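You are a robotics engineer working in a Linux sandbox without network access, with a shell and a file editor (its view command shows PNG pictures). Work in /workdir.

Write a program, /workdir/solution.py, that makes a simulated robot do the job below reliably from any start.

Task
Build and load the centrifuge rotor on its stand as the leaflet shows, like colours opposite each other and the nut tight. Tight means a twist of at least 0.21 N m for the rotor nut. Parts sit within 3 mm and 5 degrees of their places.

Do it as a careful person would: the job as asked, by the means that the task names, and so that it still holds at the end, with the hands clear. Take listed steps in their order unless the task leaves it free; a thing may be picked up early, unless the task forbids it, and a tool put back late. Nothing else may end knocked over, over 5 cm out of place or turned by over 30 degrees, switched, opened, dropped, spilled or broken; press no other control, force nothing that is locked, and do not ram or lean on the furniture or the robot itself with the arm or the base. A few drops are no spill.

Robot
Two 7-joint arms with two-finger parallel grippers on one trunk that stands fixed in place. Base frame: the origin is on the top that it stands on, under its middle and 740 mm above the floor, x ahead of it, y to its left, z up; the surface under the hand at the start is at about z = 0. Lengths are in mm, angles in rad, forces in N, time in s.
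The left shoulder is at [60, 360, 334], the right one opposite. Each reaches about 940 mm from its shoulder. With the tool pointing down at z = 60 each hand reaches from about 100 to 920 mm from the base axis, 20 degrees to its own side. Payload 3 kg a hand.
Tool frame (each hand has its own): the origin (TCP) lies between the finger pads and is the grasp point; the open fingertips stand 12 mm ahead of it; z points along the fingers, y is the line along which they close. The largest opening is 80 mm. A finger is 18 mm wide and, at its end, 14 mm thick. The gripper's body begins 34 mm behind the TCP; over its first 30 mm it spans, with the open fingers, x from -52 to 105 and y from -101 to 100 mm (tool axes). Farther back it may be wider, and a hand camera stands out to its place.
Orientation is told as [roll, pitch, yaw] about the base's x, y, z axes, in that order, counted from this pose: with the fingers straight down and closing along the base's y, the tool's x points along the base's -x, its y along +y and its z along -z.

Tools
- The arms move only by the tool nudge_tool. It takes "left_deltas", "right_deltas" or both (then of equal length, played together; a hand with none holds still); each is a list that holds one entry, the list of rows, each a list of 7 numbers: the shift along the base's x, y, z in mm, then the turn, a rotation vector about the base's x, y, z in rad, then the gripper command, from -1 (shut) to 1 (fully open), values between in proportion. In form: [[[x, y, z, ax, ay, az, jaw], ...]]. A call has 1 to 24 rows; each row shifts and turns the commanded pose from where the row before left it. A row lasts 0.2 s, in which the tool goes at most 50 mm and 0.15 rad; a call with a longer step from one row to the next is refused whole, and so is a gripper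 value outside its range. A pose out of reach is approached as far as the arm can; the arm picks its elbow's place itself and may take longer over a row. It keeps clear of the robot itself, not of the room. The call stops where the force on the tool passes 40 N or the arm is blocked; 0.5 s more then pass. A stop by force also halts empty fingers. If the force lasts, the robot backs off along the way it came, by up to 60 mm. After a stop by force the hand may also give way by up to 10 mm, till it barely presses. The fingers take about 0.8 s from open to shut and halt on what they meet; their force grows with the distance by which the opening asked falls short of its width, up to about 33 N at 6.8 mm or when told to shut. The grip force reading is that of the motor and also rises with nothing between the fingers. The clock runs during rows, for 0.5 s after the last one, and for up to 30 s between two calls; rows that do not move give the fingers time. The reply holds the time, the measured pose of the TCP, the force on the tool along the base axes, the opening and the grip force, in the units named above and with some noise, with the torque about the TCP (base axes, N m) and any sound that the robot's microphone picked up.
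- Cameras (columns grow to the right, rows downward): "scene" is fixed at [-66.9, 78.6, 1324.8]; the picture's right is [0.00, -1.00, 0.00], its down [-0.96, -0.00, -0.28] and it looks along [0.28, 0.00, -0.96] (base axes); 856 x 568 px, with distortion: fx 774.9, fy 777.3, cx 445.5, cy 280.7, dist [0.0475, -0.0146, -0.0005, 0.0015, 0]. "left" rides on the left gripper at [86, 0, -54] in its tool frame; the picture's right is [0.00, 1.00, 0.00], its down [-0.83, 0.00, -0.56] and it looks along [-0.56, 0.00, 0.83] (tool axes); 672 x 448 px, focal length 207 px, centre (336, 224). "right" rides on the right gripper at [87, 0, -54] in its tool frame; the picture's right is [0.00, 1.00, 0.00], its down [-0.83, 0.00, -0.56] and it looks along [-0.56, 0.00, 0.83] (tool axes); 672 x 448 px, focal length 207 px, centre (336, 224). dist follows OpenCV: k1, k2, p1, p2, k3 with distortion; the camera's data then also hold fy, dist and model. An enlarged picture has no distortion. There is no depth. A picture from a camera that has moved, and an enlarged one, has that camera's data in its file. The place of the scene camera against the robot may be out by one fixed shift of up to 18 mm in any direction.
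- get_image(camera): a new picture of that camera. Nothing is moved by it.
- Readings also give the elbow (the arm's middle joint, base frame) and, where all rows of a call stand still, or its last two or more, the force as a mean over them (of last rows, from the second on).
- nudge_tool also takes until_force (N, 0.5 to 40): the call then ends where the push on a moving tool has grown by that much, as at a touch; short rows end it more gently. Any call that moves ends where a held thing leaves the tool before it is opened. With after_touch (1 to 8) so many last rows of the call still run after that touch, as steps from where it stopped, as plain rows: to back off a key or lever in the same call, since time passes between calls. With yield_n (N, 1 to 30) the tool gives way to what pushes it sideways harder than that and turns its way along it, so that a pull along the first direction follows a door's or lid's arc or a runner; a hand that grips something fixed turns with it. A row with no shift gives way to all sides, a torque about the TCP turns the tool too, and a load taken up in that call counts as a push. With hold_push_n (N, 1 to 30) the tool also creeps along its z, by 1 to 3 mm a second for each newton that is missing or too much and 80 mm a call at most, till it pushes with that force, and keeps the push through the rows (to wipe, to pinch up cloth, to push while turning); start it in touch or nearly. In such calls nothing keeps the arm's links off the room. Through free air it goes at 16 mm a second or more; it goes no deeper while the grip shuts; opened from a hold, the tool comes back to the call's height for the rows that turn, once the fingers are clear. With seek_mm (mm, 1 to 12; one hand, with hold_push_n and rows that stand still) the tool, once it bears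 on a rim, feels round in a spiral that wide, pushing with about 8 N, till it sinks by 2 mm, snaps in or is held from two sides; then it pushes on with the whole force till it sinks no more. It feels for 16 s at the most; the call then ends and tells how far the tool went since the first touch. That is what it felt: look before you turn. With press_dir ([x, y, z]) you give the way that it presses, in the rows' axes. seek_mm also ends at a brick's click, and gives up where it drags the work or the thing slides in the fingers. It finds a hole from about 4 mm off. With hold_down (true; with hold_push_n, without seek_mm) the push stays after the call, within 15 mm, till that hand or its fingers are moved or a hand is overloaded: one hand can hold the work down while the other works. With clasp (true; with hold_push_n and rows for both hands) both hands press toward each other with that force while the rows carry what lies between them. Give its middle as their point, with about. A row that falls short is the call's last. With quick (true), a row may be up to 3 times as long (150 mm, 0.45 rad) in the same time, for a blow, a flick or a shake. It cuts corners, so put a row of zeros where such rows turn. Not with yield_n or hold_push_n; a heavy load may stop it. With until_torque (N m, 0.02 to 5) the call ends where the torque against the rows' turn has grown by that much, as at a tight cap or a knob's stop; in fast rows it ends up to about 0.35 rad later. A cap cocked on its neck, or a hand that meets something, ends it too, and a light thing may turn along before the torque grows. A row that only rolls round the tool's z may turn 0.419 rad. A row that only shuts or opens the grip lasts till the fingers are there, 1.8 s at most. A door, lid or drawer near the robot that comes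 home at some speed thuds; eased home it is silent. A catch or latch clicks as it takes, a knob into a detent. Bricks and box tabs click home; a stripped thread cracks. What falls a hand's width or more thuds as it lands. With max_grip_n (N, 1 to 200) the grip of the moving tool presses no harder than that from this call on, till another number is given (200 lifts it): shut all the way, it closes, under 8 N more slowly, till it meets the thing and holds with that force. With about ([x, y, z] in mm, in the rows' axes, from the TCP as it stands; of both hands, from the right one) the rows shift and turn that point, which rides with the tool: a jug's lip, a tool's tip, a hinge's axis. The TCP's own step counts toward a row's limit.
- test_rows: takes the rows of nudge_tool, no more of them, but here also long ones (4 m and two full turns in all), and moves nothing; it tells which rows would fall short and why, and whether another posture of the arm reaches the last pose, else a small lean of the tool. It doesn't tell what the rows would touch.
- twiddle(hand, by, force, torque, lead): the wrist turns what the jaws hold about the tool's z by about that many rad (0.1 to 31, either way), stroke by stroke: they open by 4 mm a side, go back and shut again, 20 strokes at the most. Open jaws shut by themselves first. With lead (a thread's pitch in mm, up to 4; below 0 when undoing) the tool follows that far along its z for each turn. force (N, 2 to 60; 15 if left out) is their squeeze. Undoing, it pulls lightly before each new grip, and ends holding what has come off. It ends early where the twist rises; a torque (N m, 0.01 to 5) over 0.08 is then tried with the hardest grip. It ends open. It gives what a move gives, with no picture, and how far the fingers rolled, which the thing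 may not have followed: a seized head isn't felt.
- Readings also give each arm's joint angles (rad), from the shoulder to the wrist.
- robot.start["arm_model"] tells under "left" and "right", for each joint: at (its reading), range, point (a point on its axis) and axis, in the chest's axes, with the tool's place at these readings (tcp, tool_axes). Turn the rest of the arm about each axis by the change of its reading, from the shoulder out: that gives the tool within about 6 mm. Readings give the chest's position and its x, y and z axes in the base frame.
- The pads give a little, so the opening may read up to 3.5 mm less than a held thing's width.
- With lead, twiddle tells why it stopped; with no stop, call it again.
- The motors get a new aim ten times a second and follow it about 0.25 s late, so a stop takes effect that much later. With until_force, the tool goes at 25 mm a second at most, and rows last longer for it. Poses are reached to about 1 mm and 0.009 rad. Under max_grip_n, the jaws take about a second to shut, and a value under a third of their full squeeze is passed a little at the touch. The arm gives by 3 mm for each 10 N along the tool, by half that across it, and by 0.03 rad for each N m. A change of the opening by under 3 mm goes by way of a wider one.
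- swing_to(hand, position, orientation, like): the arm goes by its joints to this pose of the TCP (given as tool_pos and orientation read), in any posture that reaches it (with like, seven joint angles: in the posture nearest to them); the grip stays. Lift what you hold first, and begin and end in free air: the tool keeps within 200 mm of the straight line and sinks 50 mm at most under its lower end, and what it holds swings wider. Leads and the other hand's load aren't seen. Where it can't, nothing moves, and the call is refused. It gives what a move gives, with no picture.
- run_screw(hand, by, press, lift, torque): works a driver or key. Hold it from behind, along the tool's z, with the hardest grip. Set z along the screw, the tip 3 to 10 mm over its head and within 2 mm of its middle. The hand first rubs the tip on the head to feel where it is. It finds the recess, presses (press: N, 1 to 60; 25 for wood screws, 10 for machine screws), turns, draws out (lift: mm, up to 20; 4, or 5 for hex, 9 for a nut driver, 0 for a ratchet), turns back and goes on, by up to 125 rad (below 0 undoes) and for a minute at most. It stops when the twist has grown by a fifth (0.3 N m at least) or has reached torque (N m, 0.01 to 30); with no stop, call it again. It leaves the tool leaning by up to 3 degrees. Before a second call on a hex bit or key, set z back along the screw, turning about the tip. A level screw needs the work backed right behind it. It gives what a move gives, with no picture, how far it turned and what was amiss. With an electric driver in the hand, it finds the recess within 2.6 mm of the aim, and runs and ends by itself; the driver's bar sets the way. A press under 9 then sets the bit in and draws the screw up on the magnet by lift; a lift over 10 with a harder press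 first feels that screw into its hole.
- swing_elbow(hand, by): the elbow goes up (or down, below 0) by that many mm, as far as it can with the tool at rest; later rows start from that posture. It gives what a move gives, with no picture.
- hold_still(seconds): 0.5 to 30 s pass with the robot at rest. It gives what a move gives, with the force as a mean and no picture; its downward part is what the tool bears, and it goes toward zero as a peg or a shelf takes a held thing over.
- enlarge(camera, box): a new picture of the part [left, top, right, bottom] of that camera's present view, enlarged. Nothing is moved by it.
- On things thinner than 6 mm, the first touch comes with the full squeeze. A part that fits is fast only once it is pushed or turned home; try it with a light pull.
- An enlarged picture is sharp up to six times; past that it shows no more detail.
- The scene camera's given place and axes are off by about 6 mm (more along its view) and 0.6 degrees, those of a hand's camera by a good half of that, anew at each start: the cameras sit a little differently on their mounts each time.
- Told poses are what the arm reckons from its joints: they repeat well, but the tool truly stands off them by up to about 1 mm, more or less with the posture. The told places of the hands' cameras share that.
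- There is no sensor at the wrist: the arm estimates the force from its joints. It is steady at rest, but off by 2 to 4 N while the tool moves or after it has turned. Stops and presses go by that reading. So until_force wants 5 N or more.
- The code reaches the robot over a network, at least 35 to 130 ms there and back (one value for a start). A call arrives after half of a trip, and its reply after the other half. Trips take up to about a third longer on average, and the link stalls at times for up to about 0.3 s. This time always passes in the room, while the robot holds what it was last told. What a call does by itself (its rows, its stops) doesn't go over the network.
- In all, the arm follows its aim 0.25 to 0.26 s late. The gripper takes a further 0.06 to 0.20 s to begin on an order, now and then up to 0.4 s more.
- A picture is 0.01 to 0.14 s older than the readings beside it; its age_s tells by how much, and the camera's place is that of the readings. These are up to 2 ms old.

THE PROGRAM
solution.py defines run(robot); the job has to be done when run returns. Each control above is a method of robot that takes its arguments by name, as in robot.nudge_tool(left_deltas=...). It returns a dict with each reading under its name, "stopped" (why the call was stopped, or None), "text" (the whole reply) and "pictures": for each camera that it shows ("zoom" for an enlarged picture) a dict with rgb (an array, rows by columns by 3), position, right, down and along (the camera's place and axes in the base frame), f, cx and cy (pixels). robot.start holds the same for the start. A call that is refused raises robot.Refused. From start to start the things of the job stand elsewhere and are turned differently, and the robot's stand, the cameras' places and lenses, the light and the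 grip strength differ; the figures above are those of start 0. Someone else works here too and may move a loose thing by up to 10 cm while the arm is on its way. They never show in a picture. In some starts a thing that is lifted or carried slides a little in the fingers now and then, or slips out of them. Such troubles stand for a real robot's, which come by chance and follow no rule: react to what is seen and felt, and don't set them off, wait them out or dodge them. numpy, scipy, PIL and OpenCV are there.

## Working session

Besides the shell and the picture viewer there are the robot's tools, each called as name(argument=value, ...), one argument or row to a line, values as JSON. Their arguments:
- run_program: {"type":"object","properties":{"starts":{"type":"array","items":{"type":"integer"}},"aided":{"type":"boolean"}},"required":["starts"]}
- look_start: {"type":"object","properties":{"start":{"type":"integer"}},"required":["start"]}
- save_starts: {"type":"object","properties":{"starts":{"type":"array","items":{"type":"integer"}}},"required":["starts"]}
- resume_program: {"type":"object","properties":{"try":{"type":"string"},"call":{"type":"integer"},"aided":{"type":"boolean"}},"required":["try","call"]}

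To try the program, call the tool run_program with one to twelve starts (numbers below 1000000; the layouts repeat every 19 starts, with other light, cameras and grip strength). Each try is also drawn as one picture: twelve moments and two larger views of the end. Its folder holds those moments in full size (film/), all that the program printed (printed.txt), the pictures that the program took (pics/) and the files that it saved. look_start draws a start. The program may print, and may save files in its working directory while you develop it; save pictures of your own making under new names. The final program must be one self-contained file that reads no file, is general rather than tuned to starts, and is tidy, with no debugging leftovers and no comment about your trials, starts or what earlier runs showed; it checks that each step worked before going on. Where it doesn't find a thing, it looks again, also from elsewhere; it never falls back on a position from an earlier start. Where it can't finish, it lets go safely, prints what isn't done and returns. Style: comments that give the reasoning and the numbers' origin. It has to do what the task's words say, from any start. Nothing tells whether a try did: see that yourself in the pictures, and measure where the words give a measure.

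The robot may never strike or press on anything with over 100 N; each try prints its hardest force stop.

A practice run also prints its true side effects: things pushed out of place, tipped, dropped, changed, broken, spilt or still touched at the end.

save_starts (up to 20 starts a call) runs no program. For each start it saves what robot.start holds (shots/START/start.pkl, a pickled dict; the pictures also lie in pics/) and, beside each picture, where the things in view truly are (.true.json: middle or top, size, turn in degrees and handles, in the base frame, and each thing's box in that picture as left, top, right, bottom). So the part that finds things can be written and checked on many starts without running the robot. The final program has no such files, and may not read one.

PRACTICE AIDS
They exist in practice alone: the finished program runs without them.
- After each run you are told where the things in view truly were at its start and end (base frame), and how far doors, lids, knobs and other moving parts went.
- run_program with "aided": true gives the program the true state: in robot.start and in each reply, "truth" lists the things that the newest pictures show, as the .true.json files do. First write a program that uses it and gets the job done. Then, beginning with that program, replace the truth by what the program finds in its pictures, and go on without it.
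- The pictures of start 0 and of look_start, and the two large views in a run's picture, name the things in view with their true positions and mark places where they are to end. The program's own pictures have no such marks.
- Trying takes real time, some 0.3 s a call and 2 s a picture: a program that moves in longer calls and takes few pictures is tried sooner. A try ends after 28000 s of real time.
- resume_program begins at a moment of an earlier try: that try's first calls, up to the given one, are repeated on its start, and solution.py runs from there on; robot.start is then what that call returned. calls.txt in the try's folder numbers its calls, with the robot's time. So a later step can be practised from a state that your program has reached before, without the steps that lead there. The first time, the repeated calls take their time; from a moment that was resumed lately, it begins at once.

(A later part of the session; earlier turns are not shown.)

run_program(
  starts=[64,65,66,69,70,71,73,74,75],
)

```text
start 64: the program ran to its end; ended at 1057 s after 655 calls; force stops 0; side effects: none; picture: runs/042_start64/film.png
truly, at the start (base frame, mm): rotor yoke middle [345.0, 291.0, 14.0], turned 176.0 degrees; clamp washer middle [104.0, 165.0, 4.0], turned 165.0 degrees; rotor bucket middle [480.0, -89.0, 43.0], turned -21.0 degrees; tube adapter middle [274.0, -263.0, 23.0], turned -134.0 degrees; rotor bucket middle [354.0, -366.0, 43.0], turned -49.0 degrees; tube adapter middle [202.0, 34.0, 23.0], turned -111.0 degrees; rotor bucket middle [151.0, -243.0, 43.0], turned 74.0 degrees; tube adapter middle [433.0, -331.0, 23.0], turned 72.0 degrees; rotor bucket middle [290.0, -188.0, 43.0], turned 137.0 degrees; tube adapter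 middle [417.0, -260.0, 23.0], turned -9.0 degrees; purple-capped tube middle [479.0, 277.0, 64.0], turned -92.0 degrees; purple-capped tube middle [481.0, 325.0, 64.0], turned -92.0 degrees; rotor nut middle [546.0, 244.0, 8.0], turned -121.0 degrees; tube stand middle [480.0, 301.0, 33.0], turned -92.0 degrees; carton of spares middle [645.0, 440.0, 30.0], turned -90.0 degrees; leaflet middle [641.0, -23.0, 133.0], turned -92.0 degrees
truly, at the end (base frame, mm): rotor yoke middle [365.0, -10.0, 114.0], turned -180.0 degrees; clamp washer middle [366.0, -9.0, 132.0], turned 60.0 degrees; rotor bucket middle [429.0, -9.0, 80.0], turned -94.0 degrees; tube adapter middle [365.0, 53.0, 111.0], turned -109.0 degrees; rotor bucket middle [366.0, -73.0, 80.0], turned -35.0 degrees; tube adapter middle [429.0, -8.0, 111.0], turned -81.0 degrees; rotor bucket middle [302.0, -11.0, 80.0], turned 149.0 degrees; tube adapter middle [366.0, -73.0, 111.0], turned 72.0 degrees; rotor bucket middle [366.0, 54.0, 80.0], turned 149.0 degrees; tube adapter middle [303.0, -11.0, 111.0], turned 5.0 degrees; purple-capped tube middle [364.0, 53.0, 103.0], turned -92.0 degrees; purple-capped tube middle [367.0, -73.0, 103.0], turned -152.0 degrees; rotor nut middle [365.0, -10.0, 144.0], turned 34.0 degrees
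Setback at the bucket: the fingers did not close on the bucket.
Setback at the bucket: the fingers did not close on the bucket.
Setback at the bucket: the left hand did not arrive.
The rotor is built and loaded, and its nut is tight.

start 65: the program ran to its end; ended at 735 s after 445 calls; force stops 0; side effects: none; picture: runs/042_start65/film.png
truly, at the start (base frame, mm): rotor yoke middle [213.0, 330.0, 14.0], turned 2.0 degrees; clamp washer middle [316.0, -247.0, 4.0], turned -72.0 degrees; rotor bucket middle [228.0, -310.0, 43.0], turned 100.0 degrees; tube adapter middle [87.0, -141.0, 23.0], turned 119.0 degrees; rotor bucket middle [446.0, -160.0, 43.0], turned -171.0 degrees; tube adapter middle [220.0, 85.0, 23.0], turned 172.0 degrees; rotor bucket middle [425.0, -312.0, 43.0], turned 40.0 degrees; tube adapter middle [201.0, -163.0, 23.0], turned 13.0 degrees; rotor bucket middle [284.0, -161.0, 43.0], turned -101.0 degrees; tube adapter middle [495.0, -79.0, 23.0], turned 11.0 degrees; purple-capped tube middle [365.0, 195.0, 64.0], turned -92.0 degrees; purple-capped tube middle [367.0, 243.0, 64.0], turned -92.0 degrees; rotor nut middle [545.0, 259.0, 8.0], turned 63.0 degrees; carton of spares middle [645.0, 440.0, 30.0], turned -90.0 degrees; leaflet middle [646.0, -19.0, 133.0], turned -91.0 degrees; carton of seals middle [530.0, -395.0, 20.0], turned -90.0 degrees
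truly, at the end (base frame, mm): rotor yoke middle [213.0, 330.0, 14.0], turned 2.0 degrees; clamp washer middle [316.0, -247.0, 4.0], turned -72.0 degrees; rotor bucket middle [228.0, -310.0, 43.0], turned 100.0 degrees; tube adapter middle [87.0, -141.0, 23.0], turned 119.0 degrees; tube adapter middle [220.0, 85.0, 23.0], turned 172.0 degrees; rotor bucket middle [425.0, -312.0, 43.0], turned 40.0 degrees; tube adapter middle [201.0, -163.0, 23.0], turned 13.0 degrees; rotor bucket middle [284.0, -161.0, 43.0], turned -101.0 degrees; tube adapter middle [495.0, -79.0, 23.0], turned 11.0 degrees; purple-capped tube middle [365.0, 195.0, 64.0], turned -92.0 degrees; purple-capped tube middle [367.0, 243.0, 64.0], turned -92.0 degrees; rotor nut middle [545.0, 259.0, 8.0], turned 63.0 degrees; tube stand middle [366.0, 219.0, 33.0], turned -92.0 degrees; rotor stand middle [365.0, -10.0, 73.0], turned -90.0 degrees
Setback at the yoke: the right arm refuses a posture (it found no way there; nothing moved).
Setback at the yoke: the right arm refuses a posture (it found no way there; nothing moved).
Setback at the yoke: the right arm refuses a posture (it found no way there; nothing moved).
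Setback at the yoke: the right arm refuses a posture (it found no way there; nothing moved).
Setback at the yoke: the right arm refuses a posture (it found no way there; nothing moved).
Setback at the yoke: the right arm refuses a posture (it found no way there; nothing moved).
Setback at the yoke: the right arm refuses a posture (it found no way there; nothing moved).
Setback at the yoke: the right arm refuses a posture (it found no way there; nothing moved).
Setback in drawing back: the left arm refuses a posture (it found no way there; nothing moved).
Setback in drawing back: the left arm refuses a posture (it found no way there; nothing moved).
Setback in drawing back: the left arm refuses a posture (it found no way there; nothing moved).
Not done: yoke, washer, nut, bucket, bucket, bucket, bucket, red adapter, red adapter, green adapter, green adapter, tube, tube.

start 66: the program ran to its end; ended at 788 s after 499 calls; force stops 0; side effects: none; picture: runs/042_start66/film.png
truly, at the start (base frame, mm): rotor yoke middle [336.0, 291.0, 14.0], turned -104.0 degrees; clamp washer middle [498.0, 126.0, 4.0], turned 68.0 degrees; rotor bucket middle [423.0, -159.0, 43.0], turned -55.0 degrees; tube adapter middle [139.0, -105.0, 23.0], turned 71.0 degrees; rotor bucket middle [321.0, -106.0, 43.0], turned -92.0 degrees; tube adapter middle [248.0, -39.0, 23.0], turned -65.0 degrees; rotor bucket middle [375.0, -279.0, 43.0], turned -21.0 degrees; tube adapter middle [339.0, -177.0, 23.0], turned -148.0 degrees; rotor bucket middle [97.0, -1.0, 43.0], turned 57.0 degrees; tube adapter middle [163.0, 100.0, 23.0], turned -143.0 degrees; purple-capped tube middle [485.0, 293.0, 64.0], turned -110.0 degrees; purple-capped tube middle [502.0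, 338.0, 64.0], turned -110.0 degrees; rotor nut middle [248.0, 28.0, 8.0], turned -122.0 degrees; leaflet middle [645.0, 77.0, 133.0], turned -89.0 degrees; tube stand middle [494.0, 316.0, 33.0], turned -110.0 degrees; carton of wipes middle [645.0, -290.0, 38.0], turned -90.0 degrees
truly, at the end (base frame, mm): rotor yoke middle [364.0, 90.0, 114.0], turned -90.0 degrees; clamp washer middle [365.0, 90.0, 132.0], turned -52.0 degrees; rotor bucket middle [302.0, 91.0, 79.0], turned -40.0 degrees; tube adapter middle [365.0, 26.0, 111.0], turned 100.0 degrees; rotor bucket middle [428.0, 90.0, 80.0], turned -62.0 degrees; tube adapter middle [428.0, 90.0, 111.0], turned -125.0 degrees; rotor bucket middle [364.0, 26.0, 80.0], turned -21.0 degrees; tube adapter middle [364.0, 154.0, 111.0], turned -133.0 degrees; rotor bucket middle [364.0, 154.0, 80.0], turned -169.0 degrees; tube adapter middle [301.0, 91.0, 111.0], turned 112.0 degrees; purple-capped tube middle [365.0, 154.0, 103.0], turned -110.0 degrees; purple-capped tube middle [366.0, 27.0, 103.0], turned -155.0 degrees; rotor nut middle [365.0, 90.0, 144.0], turned -52.0 degrees
The rotor is built and loaded, and its nut is tight.

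start 69: the program ran to its end; ended at 1569 s after 939 calls; force stops 0; side effects: none; picture: runs/042_start69/film.png
truly, at the start (base frame, mm): rotor yoke middle [237.0, 309.0, 14.0], turned -162.0 degrees; clamp washer middle [399.0, 167.0, 4.0], turned 157.0 degrees; rotor bucket middle [104.0, -65.0, 43.0], turned -100.0 degrees; tube adapter middle [420.0, -222.0, 23.0], turned -137.0 degrees; rotor bucket middle [229.0, 27.0, 43.0], turned -90.0 degrees; tube adapter middle [322.0, -249.0, 23.0], turned 126.0 degrees; rotor bucket middle [553.0, -305.0, 43.0], turned -119.0 degrees; tube adapter middle [194.0, -326.0, 23.0], turned 100.0 degrees; rotor bucket middle [314.0, -317.0, 43.0], turned -85.0 degrees; tube adapter middle [339.0, -383.0, 23.0], turned -20.0 degrees; purple-capped tube middle [446.0, 254.0, 64.0], turned -93.0 degrees; purple-capped tube middle [448.0, 302.0, 64.0], turned -93.0 degrees; rotor nut middle [177.0, 141.0, 8.0], turned -178.0 degrees; leaflet middle [634.0, -32.0, 133.0], turned -85.0 degrees; carton of seals middle [530.0, -445.0, 20.0], turned -90.0 degrees; carton of wipes middle [645.0, -440.0, 38.0], turned -90.0 degrees
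truly, at the end (base frame, mm): rotor yoke middle [365.0, -60.0, 114.0], turned 91.0 degrees; clamp washer middle [365.0, -60.0, 132.0], turned 157.0 degrees; rotor bucket middle [366.0, 3.0, 80.0], turned -54.0 degrees; tube adapter middle [365.0, 3.0, 111.0], turned 178.0 degrees; rotor bucket middle [428.0, -58.0, 80.0], turned -119.0 degrees; tube adapter middle [322.0, -249.0, 23.0], turned 126.0 degrees; rotor bucket middle [367.0, -123.0, 80.0], turned -73.0 degrees; tube adapter middle [194.0, -326.0, 23.0], turned 100.0 degrees; rotor bucket middle [303.0, -61.0, 80.0], turned -55.0 degrees; tube adapter middle [339.0, -383.0, 23.0], turned -20.0 degrees; purple-capped tube middle [446.0, 254.0, 64.0], turned -93.0 degrees; purple-capped tube middle [448.0, 302.0, 64.0], turned -93.0 degrees; rotor nut middle [365.0, -60.0, 144.0], turned -145.0 degrees
Setback at the yoke: things have been moved near the yoke.
Setback at the yoke: the right arm refuses a posture (it found no way there; nothing moved).
Setback at the yoke: the right arm refuses a posture (it found no way there; nothing moved).
Setback at the yoke: the yoke is not in the fingers as it was.
Setback at the red adapter: the left arm refuses a posture (it found no way there; nothing moved).
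Setback at the red adapter: the left arm refuses a posture (it found no way there; nothing moved).
Setback at the red adapter: the left arm refuses a posture (it found no way there; nothing moved).
Setback at the red adapter: the left arm refuses a posture (it found no way there; nothing moved).
Setback at the red adapter: the left arm refuses a posture (it found no way there; nothing moved).
Setback at the red adapter: the left arm refuses a posture (it found no way there; nothing moved).
Setback at the red adapter: the left arm refuses a posture (it found no way there; nothing moved).
Setback at the red adapter: the left arm refuses a posture (it found no way there; nothing moved).
Not done: red adapter, green adapter, green adapter, tube, tube.

start 70: the program ran to its end; ended at 744 s after 454 calls; force stops 0; side effects: none; picture: runs/042_start70/film.png
truly, at the start (base frame, mm): rotor yoke middle [342.0, 293.0, 14.0], turned -83.0 degrees; clamp washer middle [242.0, -10.0, 4.0], turned -144.0 degrees; rotor bucket middle [496.0, 90.0, 43.0], turned 20.0 degrees; tube adapter middle [495.0, 17.0, 23.0], turned -118.0 degrees; rotor bucket middle [380.0, -266.0, 43.0], turned 26.0 degrees; tube adapter middle [401.0, -72.0, 23.0], turned 113.0 degrees; rotor bucket middle [497.0, -158.0, 43.0], turned -73.0 degrees; tube adapter middle [119.0, -141.0, 23.0], turned -13.0 degrees; rotor bucket middle [327.0, -46.0, 43.0], turned -6.0 degrees; tube adapter middle [137.0, 197.0, 23.0], turned -137.0 degrees; purple-capped tube middle [523.0, 363.0, 64.0], turned -116.0 degrees; purple-capped tube middle [544.0, 406.0, 64.0], turned -116.0 degrees; rotor nut middle [167.0, 76.0, 8.0], turned -179.0 degrees; tube stand middle [533.0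, 385.0, 33.0], turned -116.0 degrees; leaflet middle [639.0, 90.0, 133.0], turned -90.0 degrees; carton of spares middle [645.0, 540.0, 30.0], turned -90.0 degrees
truly, at the end (base frame, mm): rotor yoke middle [365.0, 90.0, 114.0], turned -90.0 degrees; clamp washer middle [365.0, 90.0, 132.0], turned -100.0 degrees; rotor bucket middle [428.0, 90.0, 80.0], turned -101.0 degrees; tube adapter middle [366.0, 153.0, 111.0], turned 168.0 degrees; rotor bucket middle [366.0, 27.0, 80.0], turned 41.0 degrees; tube adapter middle [429.0, 90.0, 111.0], turned 112.0 degrees; rotor bucket middle [303.0, 90.0, 80.0], turned -74.0 degrees; tube adapter middle [366.0, 27.0, 111.0], turned 77.0 degrees; rotor bucket middle [367.0, 153.0, 80.0], turned 24.0 degrees; tube adapter middle [303.0, 90.0, 111.0], turned 178.0 degrees; purple-capped tube middle [365.0, 153.0, 103.0], turned 109.0 degrees; purple-capped tube middle [365.0, 27.0, 103.0], turned -160.0 degrees; rotor nut middle [365.0, 90.0, 144.0], turned -127.0 degrees
The rotor is built and loaded, and its nut is tight.

start 71: the program ran to its end; ended at 807 s after 499 calls; force stops 0; side effects: none; picture: runs/042_start71/film.png
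truly, at the start (base frame, mm): rotor yoke middle [347.0, 210.0, 14.0], turned -83.0 degrees; clamp washer middle [458.0, -128.0, 4.0], turned 113.0 degrees; rotor bucket middle [312.0, -170.0, 43.0], turned -63.0 degrees; tube adapter middle [483.0, -17.0, 23.0], turned 130.0 degrees; rotor bucket middle [310.0, -273.0, 43.0], turned 139.0 degrees; tube adapter middle [385.0, -157.0, 23.0], turned 9.0 degrees; rotor bucket middle [419.0, -393.0, 43.0], turned -128.0 degrees; tube adapter middle [278.0, -425.0, 23.0], turned 147.0 degrees; rotor bucket middle [106.0, -54.0, 43.0], turned 52.0 degrees; tube adapter middle [262.0, -347.0, 23.0], turned 109.0 degrees; purple-capped tube middle [553.0, 278.0, 64.0], turned -72.0 degrees; purple-capped tube middle [538.0, 323.0, 64.0], turned -72.0 degrees; rotor nut middle [153.0, 258.0, 8.0], turned 13.0 degrees; leaflet middle [634.0, -4.0, 133.0], turned -91.0 degrees; tube stand middle [545.0, 300.0, 33.0], turned -72.0 degrees; carton of seals middle [530.0, -395.0, 20.0], turned -90.0 degrees
truly, at the end (base frame, mm): rotor yoke middle [365.0, -10.0, 114.0], turned -90.0 degrees; clamp washer middle [365.0, -9.0, 132.0], turned 7.0 degrees; rotor bucket middle [312.0, -170.0, 43.0], turned -63.0 degrees; tube adapter middle [437.0, -267.0, 23.0], turned 160.0 degrees; rotor bucket middle [310.0, -273.0, 43.0], turned 139.0 degrees; tube adapter middle [385.0, -157.0, 23.0], turned 9.0 degrees; rotor bucket middle [419.0, -393.0, 43.0], turned -128.0 degrees; tube adapter middle [278.0, -425.0, 23.0], turned 147.0 degrees; rotor bucket middle [106.0, -54.0, 43.0], turned 52.0 degrees; tube adapter middle [262.0, -347.0, 23.0], turned 109.0 degrees; purple-capped tube middle [553.0, 278.0, 64.0], turned -72.0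 degrees; purple-capped tube middle [538.0, 323.0, 64.0], turned -72.0 degrees; rotor nut middle [153.0, 258.0, 8.0], turned 13.0 degrees
Setback at the nut: the right arm refuses a posture (it found no way there; nothing moved).
Setback at the nut: the right arm refuses a posture (it found no way there; nothing moved).
Setback at the nut: the right arm refuses a posture (it found no way there; nothing moved).
Setback at the nut: the right arm refuses a posture (it found no way there; nothing moved).
Setback at the nut: the right arm refuses a posture (it found no way there; nothing moved).
Setback at the nut: the right arm refuses a posture (it found no way there; nothing moved).
Setback at the nut: the right arm refuses a posture (it found no way there; nothing moved).
Setback at the nut: the right arm refuses a posture (it found no way there; nothing moved).
Not done: nut, bucket, bucket, bucket, bucket, red adapter, red adapter, green adapter, green adapter, tube, tube.

start 73: the program ran to its end; ended at 689 s after 424 calls; force stops 0; side effects: none; picture: runs/042_start73/film.png
truly, at the start (base frame, mm): rotor yoke middle [302.0, 271.0, 14.0], turned -86.0 degrees; clamp washer middle [130.0, 237.0, 4.0], turned -59.0 degrees; rotor bucket middle [445.0, 175.0, 43.0], turned -23.0 degrees; tube adapter middle [363.0, -126.0, 23.0], turned 7.0 degrees; rotor bucket middle [305.0, -44.0, 43.0], turned 63.0 degrees; tube adapter middle [120.0, 104.0, 23.0], turned 1.0 degrees; rotor bucket middle [173.0, -15.0, 43.0], turned -26.0 degrees; tube adapter middle [90.0, -45.0, 23.0], turned -66.0 degrees; rotor bucket middle [274.0, -265.0, 43.0], turned -20.0 degrees; tube adapter middle [26.0, -126.0, 23.0], turned -143.0 degrees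; purple-capped tube middle [519.0, 327.0, 64.0], turned -117.0 degrees; purple-capped tube middle [541.0, 370.0, 64.0], turned -117.0 degrees; rotor nut middle [448.0, 432.0, 8.0], turned 88.0 degrees; leaflet middle [595.0, 69.0, 133.0], turned -88.0 degrees; tube stand middle [530.0, 348.0, 33.0], turned -117.0 degrees; carton of spares middle [595.0, 540.0, 30.0], turned -90.0 degrees
truly, at the end (base frame, mm): rotor yoke middle [315.0, 90.0, 114.0], turned -90.0 degrees; clamp washer middle [130.0, 237.0, 4.0], turned -59.0 degrees; rotor bucket middle [445.0, 175.0, 43.0], turned -23.0 degrees; tube adapter middle [363.0, -126.0, 23.0], turned 7.0 degrees; rotor bucket middle [305.0, -44.0, 43.0], turned 63.0 degrees; tube adapter middle [120.0, 104.0, 23.0], turned 1.0 degrees; rotor bucket middle [173.0, -15.0, 43.0], turned -26.0 degrees; tube adapter middle [90.0, -45.0, 23.0], turned -66.0 degrees; rotor bucket middle [274.0, -265.0, 43.0], turned -20.0 degrees; tube adapter middle [26.0, -126.0, 23.0], turned -143.0 degrees; purple-capped tube middle [519.0, 327.0, 64.0], turned -117.0 degrees; purple-capped tube middle [541.0, 370.0, 64.0], turned -117.0 degrees; rotor nut middle [448.0, 432.0, 8.0], turned 88.0 degrees
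Setback at the washer: the right arm refuses a posture (it found no way there; nothing moved).
Setback at the washer: the right arm refuses a posture (it found no way there; nothing moved).
Setback at the washer: the right arm refuses a posture (it found no way there; nothing moved).
Setback at the washer: the right arm refuses a posture (it found no way there; nothing moved).
Setback at the washer: the right arm refuses a posture (it found no way there; nothing moved).
Setback at the washer: the right arm refuses a posture (it found no way there; nothing moved).
Setback at the washer: the right arm refuses a posture (it found no way there; nothing moved).
Setback at the washer: the right arm refuses a posture (it found no way there; nothing moved).
Not done: washer, nut, bucket, bucket, bucket, bucket, red adapter, red adapter, green adapter, green adapter, tube, tube.

start 74: the program ran to its end; ended at 783 s after 491 calls; force stops 0; side effects: none; picture: runs/042_start74/film.png
truly, at the start (base frame, mm): rotor yoke middle [366.0, 168.0, 14.0], turned -88.0 degrees; clamp washer middle [234.0, 19.0, 4.0], turned 100.0 degrees; rotor bucket middle [442.0, -150.0, 43.0], turned -64.0 degrees; tube adapter middle [479.0, -228.0, 23.0], turned -1.0 degrees; rotor bucket middle [198.0, -235.0, 43.0], turned -133.0 degrees; tube adapter middle [465.0, -300.0, 23.0], turned -65.0 degrees; rotor bucket middle [327.0, -278.0, 43.0], turned -175.0 degrees; tube adapter middle [541.0, -264.0, 23.0], turned -41.0 degrees; rotor bucket middle [265.0, -153.0, 43.0], turned -29.0 degrees; tube adapter middle [148.0, 83.0, 23.0], turned 127.0 degrees; purple-capped tube middle [515.0, 242.0, 64.0], turned -84.0 degrees; purple-capped tube middle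 [510.0, 290.0, 64.0], turned -84.0 degrees; rotor nut middle [206.0, 316.0, 8.0], turned -59.0 degrees; tube stand middle [512.0, 266.0, 33.0], turned -84.0 degrees; leaflet middle [642.0, -7.0, 133.0], turned -91.0 degrees; carton of spares middle [645.0, 440.0, 30.0], turned -90.0 degrees
truly, at the end (base frame, mm): rotor yoke middle [365.0, -10.0, 114.0], turned -90.0 degrees; clamp washer middle [366.0, -10.0, 132.0], turned 119.0 degrees; rotor bucket middle [442.0, -150.0, 43.0], turned -64.0 degrees; tube adapter middle [479.0, -228.0, 23.0], turned -1.0 degrees; rotor bucket middle [198.0, -235.0, 43.0], turned -133.0 degrees; tube adapter middle [465.0, -300.0, 23.0], turned -65.0 degrees; rotor bucket middle [327.0, -278.0, 43.0], turned -175.0 degrees; tube adapter middle [541.0, -264.0, 23.0], turned -41.0 degrees; rotor bucket middle [265.0, -153.0, 43.0], turned -29.0 degrees; tube adapter middle [148.0, 83.0, 23.0], turned 127.0 degrees; purple-capped tube middle [515.0, 242.0, 64.0], turned -84.0 degrees; purple-capped tube middle [510.0, 290.0, 64.0], turned -84.0 degrees; rotor nut middle [206.0, 316.0, 8.0], turned -59.0 degrees
Setback at the nut: the right arm refuses a posture (it found no way there; nothing moved).
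Setback at the nut: the right arm refuses a posture (it found no way there; nothing moved).
Setback at the nut: the right arm refuses a posture (it found no way there; nothing moved).
Setback at the nut: the right arm refuses a posture (it found no way there; nothing moved).
Setback at the nut: the right arm refuses a posture (it found no way there; nothing moved).
Setback at the nut: the right arm refuses a posture (it found no way there; nothing moved).
Setback at the nut: the right arm refuses a posture (it found no way there; nothing moved).
Setback at the nut: the right arm refuses a posture (it found no way there; nothing moved).
Not done: nut, bucket, bucket, bucket, bucket, red adapter, red adapter, green adapter, green adapter, tube, tube.

start 75: the program ran to its end; ended at 802 s after 482 calls; force stops 0; side effects: none; picture: runs/042_start75/film.png
truly, at the start (base frame, mm): rotor yoke middle [337.0, 275.0, 14.0], turned -92.0 degrees; clamp washer middle [467.0, 493.0, 4.0], turned 144.0 degrees; rotor bucket middle [180.0, 60.0, 43.0], turned -173.0 degrees; tube adapter middle [300.0, -327.0, 23.0], turned 113.0 degrees; rotor bucket middle [384.0, -242.0, 43.0], turned -101.0 degrees; tube adapter middle [499.0, -7.0, 23.0], turned -84.0 degrees; rotor bucket middle [489.0, -101.0, 43.0], turned 144.0 degrees; tube adapter middle [127.0, -141.0, 23.0], turned 64.0 degrees; rotor bucket middle [406.0, -126.0, 43.0], turned 154.0 degrees; tube adapter middle [215.0, -73.0, 23.0], turned 137.0 degrees; purple-capped tube middle [484.0, 285.0, 64.0], turned -100.0 degrees; purple-capped tube middle [491.0, 332.0, 64.0], turned -100.0 degrees; rotor nut middle [144.0, 161.0, 8.0], turned 131.0 degrees; tube stand middle [488.0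, 308.0, 33.0], turned -100.0 degrees; carton of wipes middle [645.0, -290.0, 38.0], turned -90.0 degrees; carton of seals middle [530.0, -295.0, 20.0], turned -90.0 degrees
truly, at the end (base frame, mm): rotor yoke middle [365.0, 90.0, 114.0], turned -90.0 degrees; clamp washer middle [365.0, 90.0, 132.0], turned 84.0 degrees; rotor bucket middle [366.0, 153.0, 80.0], turned -174.0 degrees; tube adapter middle [365.0, 27.0, 111.0], turned 143.0 degrees; rotor bucket middle [366.0, 27.0, 80.0], turned -87.0 degrees; tube adapter middle [428.0, 90.0, 111.0], turned -40.0 degrees; rotor bucket middle [428.0, 90.0, 80.0], turned 159.0 degrees; tube adapter middle [366.0, 153.0, 111.0], turned 154.0 degrees; rotor bucket middle [302.0, 91.0, 80.0], turned 169.0 degrees; tube adapter middle [302.0, 91.0, 111.0], turned 168.0 degrees; purple-capped tube middle [365.0, 153.0, 103.0], turned -100.0 degrees; purple-capped tube middle [364.0, 27.0, 103.0], turned -145.0 degrees; rotor nut middle [365.0, 90.0, 144.0], turned 91.0 degrees
The rotor is built and loaded, and its nut is tight.
```

```bash
cd /workdir; for s in 65 69 71 73 74; do echo "=== $s"; grep -n -B4 "PRINT Setback" runs/042_start$s/log.txt | cut -c1-260 | grep -v "look_around" | head -32; done
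```

```text
=== 65
10-[98] plan_pick green adapter LATER [495.49, -78.31, 0.0] right yaw -225.0 lean 0.0 cost 0.46 [0.57, 0.34, 0.0, 2.33, 0.0, 0.47, -1.78] cpu 0.4
11-[98] plan_pick green adapter LATER [220.09, 84.84, 0.0] right yaw 0.0 lean 0.0 cost 0.08 [1.23, 0.25, -0.0, 2.49, 0.0, 0.41, 1.23] cpu 0.64
12-[98] STEP 0 yoke call 79
13-[98] plan_pick yoke [213.4, 329.89, 0.0] right yaw -210.0 lean 0.0 cost 1.67 [0.66, 1.13, 0.94, 1.47, -0.99, 1.06, -0.79] cpu 2.65
14:[126] PRINT Setback at the yoke: the right arm refuses a posture (it found no way there; nothing moved).
--
20-[181] plan_pick green adapter LATER [495.52, -78.69, 0.0] right yaw -225.0 lean 0.0 cost 0.47 [0.57, 0.34, 0.0, 2.33, 0.0, 0.47, -1.78] cpu 0.31
21-[181] plan_pick green adapter LATER [220.09, 84.83, 0.0] right yaw -0.0 lean 0.0 cost 0.08 [1.23, 0.25, -0.0, 2.49, 0.0, 0.41, 1.23] cpu 0.58
22-[181] STEP 0 yoke call 130
23-[181] plan_pick yoke [213.6, 329.38, 0.0] right yaw -165.0 lean 0.0 cost 1.76 [0.68, 1.11, 0.92, 1.47, -0.96, 1.05, -1.58] cpu 2.57
24:[210] PRINT Setback at the yoke: the right arm refuses a posture (it found no way there; nothing moved).
--
30-[261] plan_pick green adapter LATER [495.32, -79.02, 0.0] right yaw -225.0 lean 0.0 cost 0.45 [0.57, 0.34, 0.0, 2.33, 0.0, 0.47, -1.78] cpu 0.43
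31-[261] plan_pick green adapter LATER [220.09, 84.84, 0.0] right yaw -0.0 lean 0.0 cost 0.08 [1.23, 0.25, -0.0, 2.49, 0.0, 0.41, 1.23] cpu 0.63
32-[261] STEP 0 yoke call 175
33-[261] plan_pick yoke [213.39, 328.82, -0.0] right yaw -180.0 lean 0.0 cost 1.68 [0.66, 1.12, 0.93, 1.47, -0.98, 1.06, -1.31] cpu 2.38
34:[293] PRINT Setback at the yoke: the right arm refuses a posture (it found no way there; nothing moved).
--
40-[345] plan_pick green adapter LATER [495.39, -78.68, 0.0] right yaw -225.0 lean 0.0 cost 0.46 [0.57, 0.34, 0.0, 2.33, 0.0, 0.47, -1.78] cpu 0.42
41-[345] plan_pick green adapter LATER [220.72, 84.77, 0.0] right yaw 0.0 lean 0.0 cost 0.08 [1.22, 0.25, -0.0, 2.49, 0.0, 0.41, 1.22] cpu 0.59
42-[345] STEP 0 yoke call 220
43-[345] plan_pick yoke [212.92, 328.89, 0.0] right yaw -165.0 lean 0.0 cost 1.7 [0.62, 1.18, 1.02, 1.46, -1.08, 1.11, -1.55] cpu 2.38
44:[376] PRINT Setback at the yoke: the right arm refuses a posture (it found no way there; nothing moved).
--
50-[433] plan_pick green adapter LATER [495.49, -78.34, 0.0] right yaw -225.0 lean 0.0 cost 0.46 [0.57, 0.34, 0.0, 2.33, 0.0, 0.47, -1.78] cpu 0.45
51-[433] plan_pick green adapter LATER [220.09, 84.81, 0.0] right yaw -0.0 lean 0.0 cost 0.08 [1.23, 0.25, -0.0, 2.49, 0.0, 0.41, 1.23] cpu 0.71
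52-[433] STEP 0 yoke call 267
53-[433] plan_pick yoke [213.84, 328.61, 0.0] right yaw 30.0 lean 0.0 cost 2.69 [0.88, 0.94, 0.6, 1.51, -0.62, 0.89, 1.16] cpu 3.01
54:[465] PRINT Setback at the yoke: the right arm refuses a posture (it found no way there; nothing moved).
--
60-[518] plan_pick green adapter LATER [495.01, -78.6, 0.0] right yaw -225.0 lean 0.0 cost 0.42 [0.57, 0.34, 0.0, 2.33, 0.0, 0.47, -1.78] cpu 0.45
61-[518] plan_pick green adapter LATER [220.24, 84.85, 0.0] right yaw -0.0 lean 0.0 cost 0.08 [1.23, 0.25, -0.0, 2.49, 0.0, 0.41, 1.23] cpu 0.61
=== 69
11-[100] plan_pick green adapter LATER [320.9, -249.15, 0.0] left yaw -60.0 lean 0.0 cost 0.0 [1.17, 0.66, 0.0, 1.76, -0.0, 0.72, 0.12] cpu 0.67
12-[100] STEP 0 yoke call 79
13-[100] plan_pick yoke [237.5, 308.27, 0.0] right yaw -240.0 lean 0.0 cost 0.72 [0.91, 0.86, 0.48, 1.59, -0.5, 0.82, -0.5] cpu 1.56
14-[126]   fit 13 yoke 0.03 top [229.15, 304.14, 28.0] d [-8.35, -4.13, 0.0] turn [0.0, 0.0, 3.47]
15:[126] PRINT Setback at the yoke: things have been moved near the yoke.
--
21-[187] plan_pick red adapter LATER [419.39, -221.35, 0.0] left yaw -15.0 lean 0.0 cost 0.03 [1.02, 0.71, 0.0, 1.66, -0.0, 0.77, 0.76] cpu 0.58
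22-[187] plan_pick green adapter LATER [321.39, -249.08, 0.0] left yaw -60.0 lean 0.0 cost 0.0 [1.17, 0.66, 0.0, 1.76, -0.0, 0.72, 0.12] cpu 0.6
23-[187] STEP 0 yoke call 131
24-[187] plan_pick yoke [177.56, 260.67, 0.0] right yaw -195.0 lean 0.0 cost 0.94 [1.38, 0.63, -0.0, 1.89, -0.0, 0.62, -1.5] cpu 0.42
25:[213] PRINT Setback at the yoke: the right arm refuses a posture (it found no way there; nothing moved).
--
31-[271] plan_pick red adapter LATER [419.53, -221.5, 0.0] left yaw -15.0 lean 0.0 cost 0.03 [1.02, 0.71, 0.0, 1.66, -0.0, 0.77, 0.76] cpu 0.56
32-[271] plan_pick green adapter LATER [321.05, -248.88, 0.0] left yaw -60.0 lean 0.0 cost 0.0 [1.17, 0.66, 0.0, 1.76, -0.0, 0.72, 0.12] cpu 0.6
33-[271] STEP 0 yoke call 178
34-[271] plan_pick yoke [177.24, 261.09, 0.0] right yaw -180.0 lean 0.0 cost 2.11 [1.3, 0.63, 0.09, 1.89, -0.09, 0.63, -1.7] cpu 2.46
35:[302] PRINT Setback at the yoke: the right arm refuses a posture (it found no way there; nothing moved).
--
50-[407]   fit 18 yoke 0.07 top [365.63, -59.67, 188.12] d [0.41, -0.01, -2.08] turn [-0.0, 0.0, 0.04]
51-[407]   fit 19 yoke 0.1 top [366.07, -56.39, 197.08] d [0.85, 3.27, 4.88] turn [-6.48, 0.24, -0.35]
52-[407]   fit 20 yoke 0.07 top [365.36, -59.66, 188.15] d [0.15, -0.0, -2.05] turn [-0.0, -0.0, -0.12]
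53-[407]   fit 21 yoke 0.16 top [366.13, -56.49, 193.91] d [0.91, 3.16, 1.71] turn [-16.38, 0.54, 0.15]
54:[407] PRINT Setback at the yoke: the yoke is not in the fingers as it was.
--
280-[1013]   glide left at [365.4, 2.2, 167.0] miss [0.0, -0.3, 0.4] rot 0 F [-1.4, 0.5, 0.5] w 51.2
281-[1013]   fit 85 red adapter 0.84 top [365.43, 2.53, 133.64] d [0.41, -0.49, -0.36] turn [0.0, 0.0, 0.0]
282-[1013] STEP 8 red adapter call 583
283-[1013] plan_pick red adapter [193.2, -325.25, 0.0] left yaw -180.0 lean 0.0 cost 2.73 [0.63, 1.11, 1.01, 1.52, -1.02, 1.1, -1.26] cpu 3.01
284:[1022] PRINT Setback at the red adapter: the left arm refuses a posture (it found no way there; nothing moved).
--
288-[1070] plan_pick green adapter LATER [320.96, -249.07, 0.0] left yaw -60.0 lean 0.0 cost 0.0 [1.17, 0.66, 0.0, 1.76, -0.0, 0.72, 0.12] cpu 0.6
289-[1070] STEP 8 red adapter call 628
=== 71
60-[215]   glide right at [365.1, -10.4, 170.0] miss [0.0, -1.0, 0.0] rot 0 F [1.2, 0.4, 0.0] w 49.8
61-[215]   fit 25 washer 0.74 top [365.5, -9.88, 136.05] d [-0.04, -0.15, 0.05] turn [0.0, 0.0, 0.0]
62-[215] STEP 2 nut call 144
63-[215] plan_pick nut [155.97, 256.82, 0.0] right yaw -255.0 lean 0.0 cost 1.72 [1.28, 0.64, 0.14, 1.91, -0.15, 0.6, -0.32] cpu 3.07
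64:[224] PRINT Setback at the nut: the right arm refuses a posture (it found no way there; nothing moved).
--
68-[282] plan_pick bucket LATER [312.14, -169.9, 0.0] left yaw -75.0 lean 0.0 cost 0.0 [1.13, 0.4, 0.0, 2.08, 0.0, 0.66, -0.18] cpu 0.6
69-[282] plan_pick green adapter LATER [385.31, -156.57, 0.0] right yaw -225.0 lean 0.0 cost 0.8 [0.56, 0.07, 0.0, 2.77, -0.0, 0.29, -1.8] cpu 0.54
70-[282] STEP 2 nut call 191
71-[282] plan_pick nut [155.37, 257.5, 0.0] right yaw -255.0 lean 0.0 cost 1.83 [1.28, 0.64, 0.14, 1.91, -0.15, 0.6, -0.32] cpu 2.91
72:[306] PRINT Setback at the nut: the right arm refuses a posture (it found no way there; nothing moved).
--
76-[361] plan_pick bucket LATER [312.14, -169.9, 0.0] left yaw -75.0 lean 0.0 cost 0.0 [1.13, 0.4, 0.0, 2.08, 0.0, 0.66, -0.18] cpu 0.58
77-[361] plan_pick green adapter LATER [385.32, -156.56, 0.0] right yaw -225.0 lean 0.0 cost 0.8 [0.56, 0.07, 0.0, 2.77, -0.0, 0.29, -1.8] cpu 0.52
78-[361] STEP 2 nut call 236
79-[361] plan_pick nut [155.85, 256.55, 0.0] right yaw -255.0 lean 0.0 cost 1.71 [1.28, 0.64, 0.14, 1.92, -0.15, 0.6, -0.32] cpu 2.74
80:[386] PRINT Setback at the nut: the right arm refuses a posture (it found no way there; nothing moved).
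--
84-[442] plan_pick bucket LATER [312.14, -169.9, 0.0] left yaw -75.0 lean 0.0 cost 0.0 [1.13, 0.4, 0.0, 2.08, 0.0, 0.66, -0.18] cpu 0.58
85-[442] plan_pick green adapter LATER [385.5, -156.46, 0.0] right yaw -225.0 lean 0.0 cost 0.81 [0.56, 0.07, 0.0, 2.77, -0.0, 0.3, -1.8] cpu 0.5
86-[442] STEP 2 nut call 282
87-[442] plan_pick nut [155.64, 257.75, 0.0] right yaw -255.0 lean 0.0 cost 1.82 [1.27, 0.64, 0.15, 1.91, -0.15, 0.6, -0.32] cpu 3.07
88:[467] PRINT Setback at the nut: the right arm refuses a posture (it found no way there; nothing moved).
--
92-[524] plan_pick bucket LATER [312.14, -169.9, 0.0] left yaw -75.0 lean 0.0 cost 0.0 [1.13, 0.4, 0.0, 2.08, 0.0, 0.66, -0.18] cpu 0.5
93-[524] plan_pick green adapter LATER [384.9, -157.05, 0.0] right yaw -225.0 lean 0.0 cost 0.73 [0.56, 0.07, 0.0, 2.78, -0.0, 0.29, -1.8] cpu 0.36
94-[524] STEP 2 nut call 329
95-[524] plan_pick nut [155.97, 256.82, 0.0] right yaw -255.0 lean 0.0 cost 1.72 [1.29, 0.64, 0.13, 1.91, -0.14, 0.6, -0.33] cpu 2.42
96:[548] PRINT Setback at the nut: the right arm refuses a posture (it found no way there; nothing moved).
--
100-[607] plan_pick bucket LATER [312.14, -169.9, 0.0] left yaw -75.0 lean 0.0 cost 0.0 [1.13, 0.4, 0.0, 2.08, 0.0, 0.66, -0.18] cpu 0.54
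101-[607] plan_pick green adapter LATER [385.47, -156.53, 0.0] right yaw -225.0 lean 0.0 cost 0.8 [0.56, 0.07, 0.0, 2.77, -0.0, 0.3, -1.8] cpu 0.51
=== 73
27-[152]   glide right at [315.1, 90.0, 154.5] miss [-0.2, -0.2, 0.4] rot 0 F [1.1, 1.0, -1.8] w 54.5
28-[152]   fit 17 yoke 0.61 top [315.49, 90.78, 127.66] d [0.28, 0.73, -0.34] turn [0.0, 0.0, -0.28]
29-[152] STEP 1 washer call 103
30-[152] plan_pick washer [132.58, 236.91, 0.0] right yaw -210.0 lean 0.0 cost 1.9 [1.27, 0.6, 0.18, 2.01, -0.19, 0.55, -1.04] cpu 3.13
31:[161] PRINT Setback at the washer: the right arm refuses a posture (it found no way there; nothing moved).
--
37-[217] plan_pick bucket LATER [304.52, -44.24, 0.0] left yaw -60.0 lean 0.0 cost 0.03 [1.03, 0.14, -0.0, 2.49, -0.0, 0.51, -0.02] cpu 0.55
38-[217] plan_pick green adapter LATER [119.68, 103.31, 0.0] right yaw -135.0 lean 0.0 cost 1.73 [0.17, 0.67, 1.16, 2.42, -1.05, 0.72, -1.77] cpu 2.6
39-[217] STEP 1 washer call 151
40-[217] plan_pick washer [132.66, 236.13, 0.0] right yaw -210.0 lean 0.0 cost 1.84 [1.24, 0.6, 0.2, 2.01, -0.22, 0.56, -1.02] cpu 3.46
41:[246] PRINT Setback at the washer: the right arm refuses a posture (it found no way there; nothing moved).
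--
47-[301] plan_pick bucket LATER [304.52, -44.27, 0.0] left yaw -60.0 lean 0.0 cost 0.03 [1.03, 0.14, -0.0, 2.49, -0.0, 0.51, -0.02] cpu 0.55
48-[301] plan_pick green adapter LATER [119.54, 104.02, 0.0] right yaw -150.0 lean 0.0 cost 1.71 [0.22, 0.62, 1.12, 2.43, -0.98, 0.67, -1.55] cpu 2.73
49-[301] STEP 1 washer call 200
50-[301] plan_pick washer [132.44, 237.18, 0.0] right yaw -255.0 lean 0.0 cost 2.0 [1.25, 0.6, 0.2, 2.0, -0.21, 0.56, -0.24] cpu 3.26
51:[331] PRINT Setback at the washer: the right arm refuses a posture (it found no way there; nothing moved).
--
57-[388] plan_pick bucket LATER [305.03, -44.59, 0.0] left yaw -60.0 lean 0.0 cost 0.04 [1.03, 0.14, -0.0, 2.49, -0.0, 0.51, -0.02] cpu 0.59
58-[388] plan_pick green adapter LATER [119.93, 103.98, 0.0] right yaw -150.0 lean 0.0 cost 1.7 [0.22, 0.62, 1.12, 2.43, -0.98, 0.67, -1.55] cpu 2.53
59-[388] STEP 1 washer call 249
60-[388] plan_pick washer [132.58, 236.91, 0.0] right yaw 90.0 lean 0.0 cost 2.33 [1.26, 0.6, 0.19, 2.01, -0.2, 0.55, 0.01] cpu 3.28
61:[417] PRINT Setback at the washer: the right arm refuses a posture (it found no way there; nothing moved).
--
67-[474] plan_pick bucket LATER [172.44, -15.1, 0.0] right yaw 60.0 lean 0.0 cost 0.38 [1.26, -0.12, -0.0, 2.85, -0.0, 0.41, 0.21] cpu 0.67
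68-[474] plan_pick green adapter LATER [119.68, 103.29, 0.0] right yaw -150.0 lean 0.0 cost 1.69 [0.17, 0.67, 1.16, 2.42, -1.05, 0.72, -1.51] cpu 2.34
69-[474] STEP 1 washer call 297
70-[474] plan_pick washer [131.9, 235.98, 0.0] right yaw -240.0 lean 13.0 cost 6.84 [1.34, 0.56, 0.11, 2.13, 0.29, 0.29, -0.93] cpu 3.38
71:[502] PRINT Setback at the washer: the right arm refuses a posture (it found no way there; nothing moved).
72-[505]   glide right at [132.0, 237.9, 165.5] miss [0.1, -0.2, 0.1] rot 0 F [1.9, -0.8, -0.8] w 54.5
73:[507] PRINT Setback at the washer: the right arm refuses a posture (it found no way there; nothing moved).
--
=== 74
42-[184]   glide left at [365.7, -10.6, 169.9] miss [-0.5, 0.0, 0.0] rot 0 F [-1.1, -0.6, -2.9] w 50.4
43-[184]   fit 22 washer 0.72 top [365.74, -10.4, 135.71] d [0.18, -0.81, -0.29] turn [0.0, 0.0, 0.0]
44-[184] STEP 2 nut call 128
45-[184] plan_pick nut [206.87, 315.74, 0.0] right yaw -225.0 lean 0.0 cost 1.37 [0.85, 0.93, 0.62, 1.57, -0.66, 0.86, -0.64] cpu 2.89
46:[196] PRINT Setback at the nut: the right arm refuses a posture (it found no way there; nothing moved).
--
50-[249] plan_pick bucket LATER [442.58, -148.93, 0.0] left yaw -15.0 lean 0.0 cost 0.04 [0.93, 0.52, -0.0, 1.88, -0.0, 0.74, 0.66] cpu 0.74
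51-[249] plan_pick bucket LATER [265.51, -152.19, 0.0] left yaw -75.0 lean 0.0 cost 0.0 [1.19, 0.32, -0.0, 2.22, -0.0, 0.6, -0.12] cpu 0.67
52-[249] STEP 2 nut call 176
53-[249] plan_pick nut [206.93, 315.65, 0.0] right yaw -225.0 lean 0.0 cost 1.34 [0.86, 0.92, 0.59, 1.57, -0.63, 0.85, -0.65] cpu 3.02
54:[274] PRINT Setback at the nut: the right arm refuses a posture (it found no way there; nothing moved).
--
58-[324] plan_pick bucket LATER [442.54, -148.97, 0.0] left yaw -15.0 lean 0.0 cost 0.03 [0.93, 0.52, -0.0, 1.88, -0.0, 0.74, 0.66] cpu 0.68
59-[324] plan_pick bucket LATER [266.01, -152.24, 0.0] left yaw -75.0 lean 0.0 cost 0.0 [1.19, 0.32, -0.0, 2.22, -0.0, 0.6, -0.12] cpu 0.58
60-[324] STEP 2 nut call 221
61-[324] plan_pick nut [206.93, 315.65, 0.0] right yaw -180.0 lean 0.0 cost 1.5 [0.9, 0.9, 0.55, 1.58, -0.58, 0.83, -1.46] cpu 2.75
62:[349] PRINT Setback at the nut: the right arm refuses a posture (it found no way there; nothing moved).
--
66-[403] plan_pick bucket LATER [442.39, -148.95, 0.0] left yaw -15.0 lean 0.0 cost 0.03 [0.93, 0.52, -0.0, 1.88, -0.0, 0.74, 0.66] cpu 0.66
67-[403] plan_pick bucket LATER [266.16, -152.15, 0.0] left yaw -75.0 lean 0.0 cost 0.0 [1.19, 0.32, -0.0, 2.22, -0.0, 0.6, -0.12] cpu 0.58
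68-[403] STEP 2 nut call 268
69-[403] plan_pick nut [206.93, 315.65, 0.0] right yaw -165.0 lean 0.0 cost 1.71 [0.93, 0.89, 0.51, 1.58, -0.55, 0.82, -1.74] cpu 2.74
70:[429] PRINT Setback at the nut: the right arm refuses a posture (it found no way there; nothing moved).
--
74-[487] plan_pick bucket LATER [442.33, -149.58, 0.0] left yaw -15.0 lean 0.0 cost 0.03 [0.93, 0.52, -0.0, 1.88, -0.0, 0.74, 0.67] cpu 0.73
75-[487] plan_pick bucket LATER [266.03, -152.25, 0.0] left yaw -75.0 lean 0.0 cost 0.0 [1.19, 0.32, -0.0, 2.22, -0.0, 0.6, -0.12] cpu 0.64
76-[487] STEP 2 nut call 316
77-[487] plan_pick nut [206.93, 315.65, 0.0] right yaw -60.0 lean 0.0 cost 4.49 [0.69, 1.05, 0.85, 1.55, -0.91, 0.97, -3.41] cpu 2.95
78:[514] PRINT Setback at the nut: the right arm refuses a posture (it found no way there; nothing moved).
--
82-[570] plan_pick bucket LATER [442.52, -149.21, 0.0] left yaw -15.0 lean 0.0 cost 0.03 [0.93, 0.52, -0.0, 1.88, -0.0, 0.74, 0.66] cpu 0.62
83-[570] plan_pick bucket LATER [266.11, -152.38, 0.0] left yaw -75.0 lean 0.0 cost 0.0 [1.19, 0.32, -0.0, 2.22, -0.0, 0.6, -0.12] cpu 0.62
```

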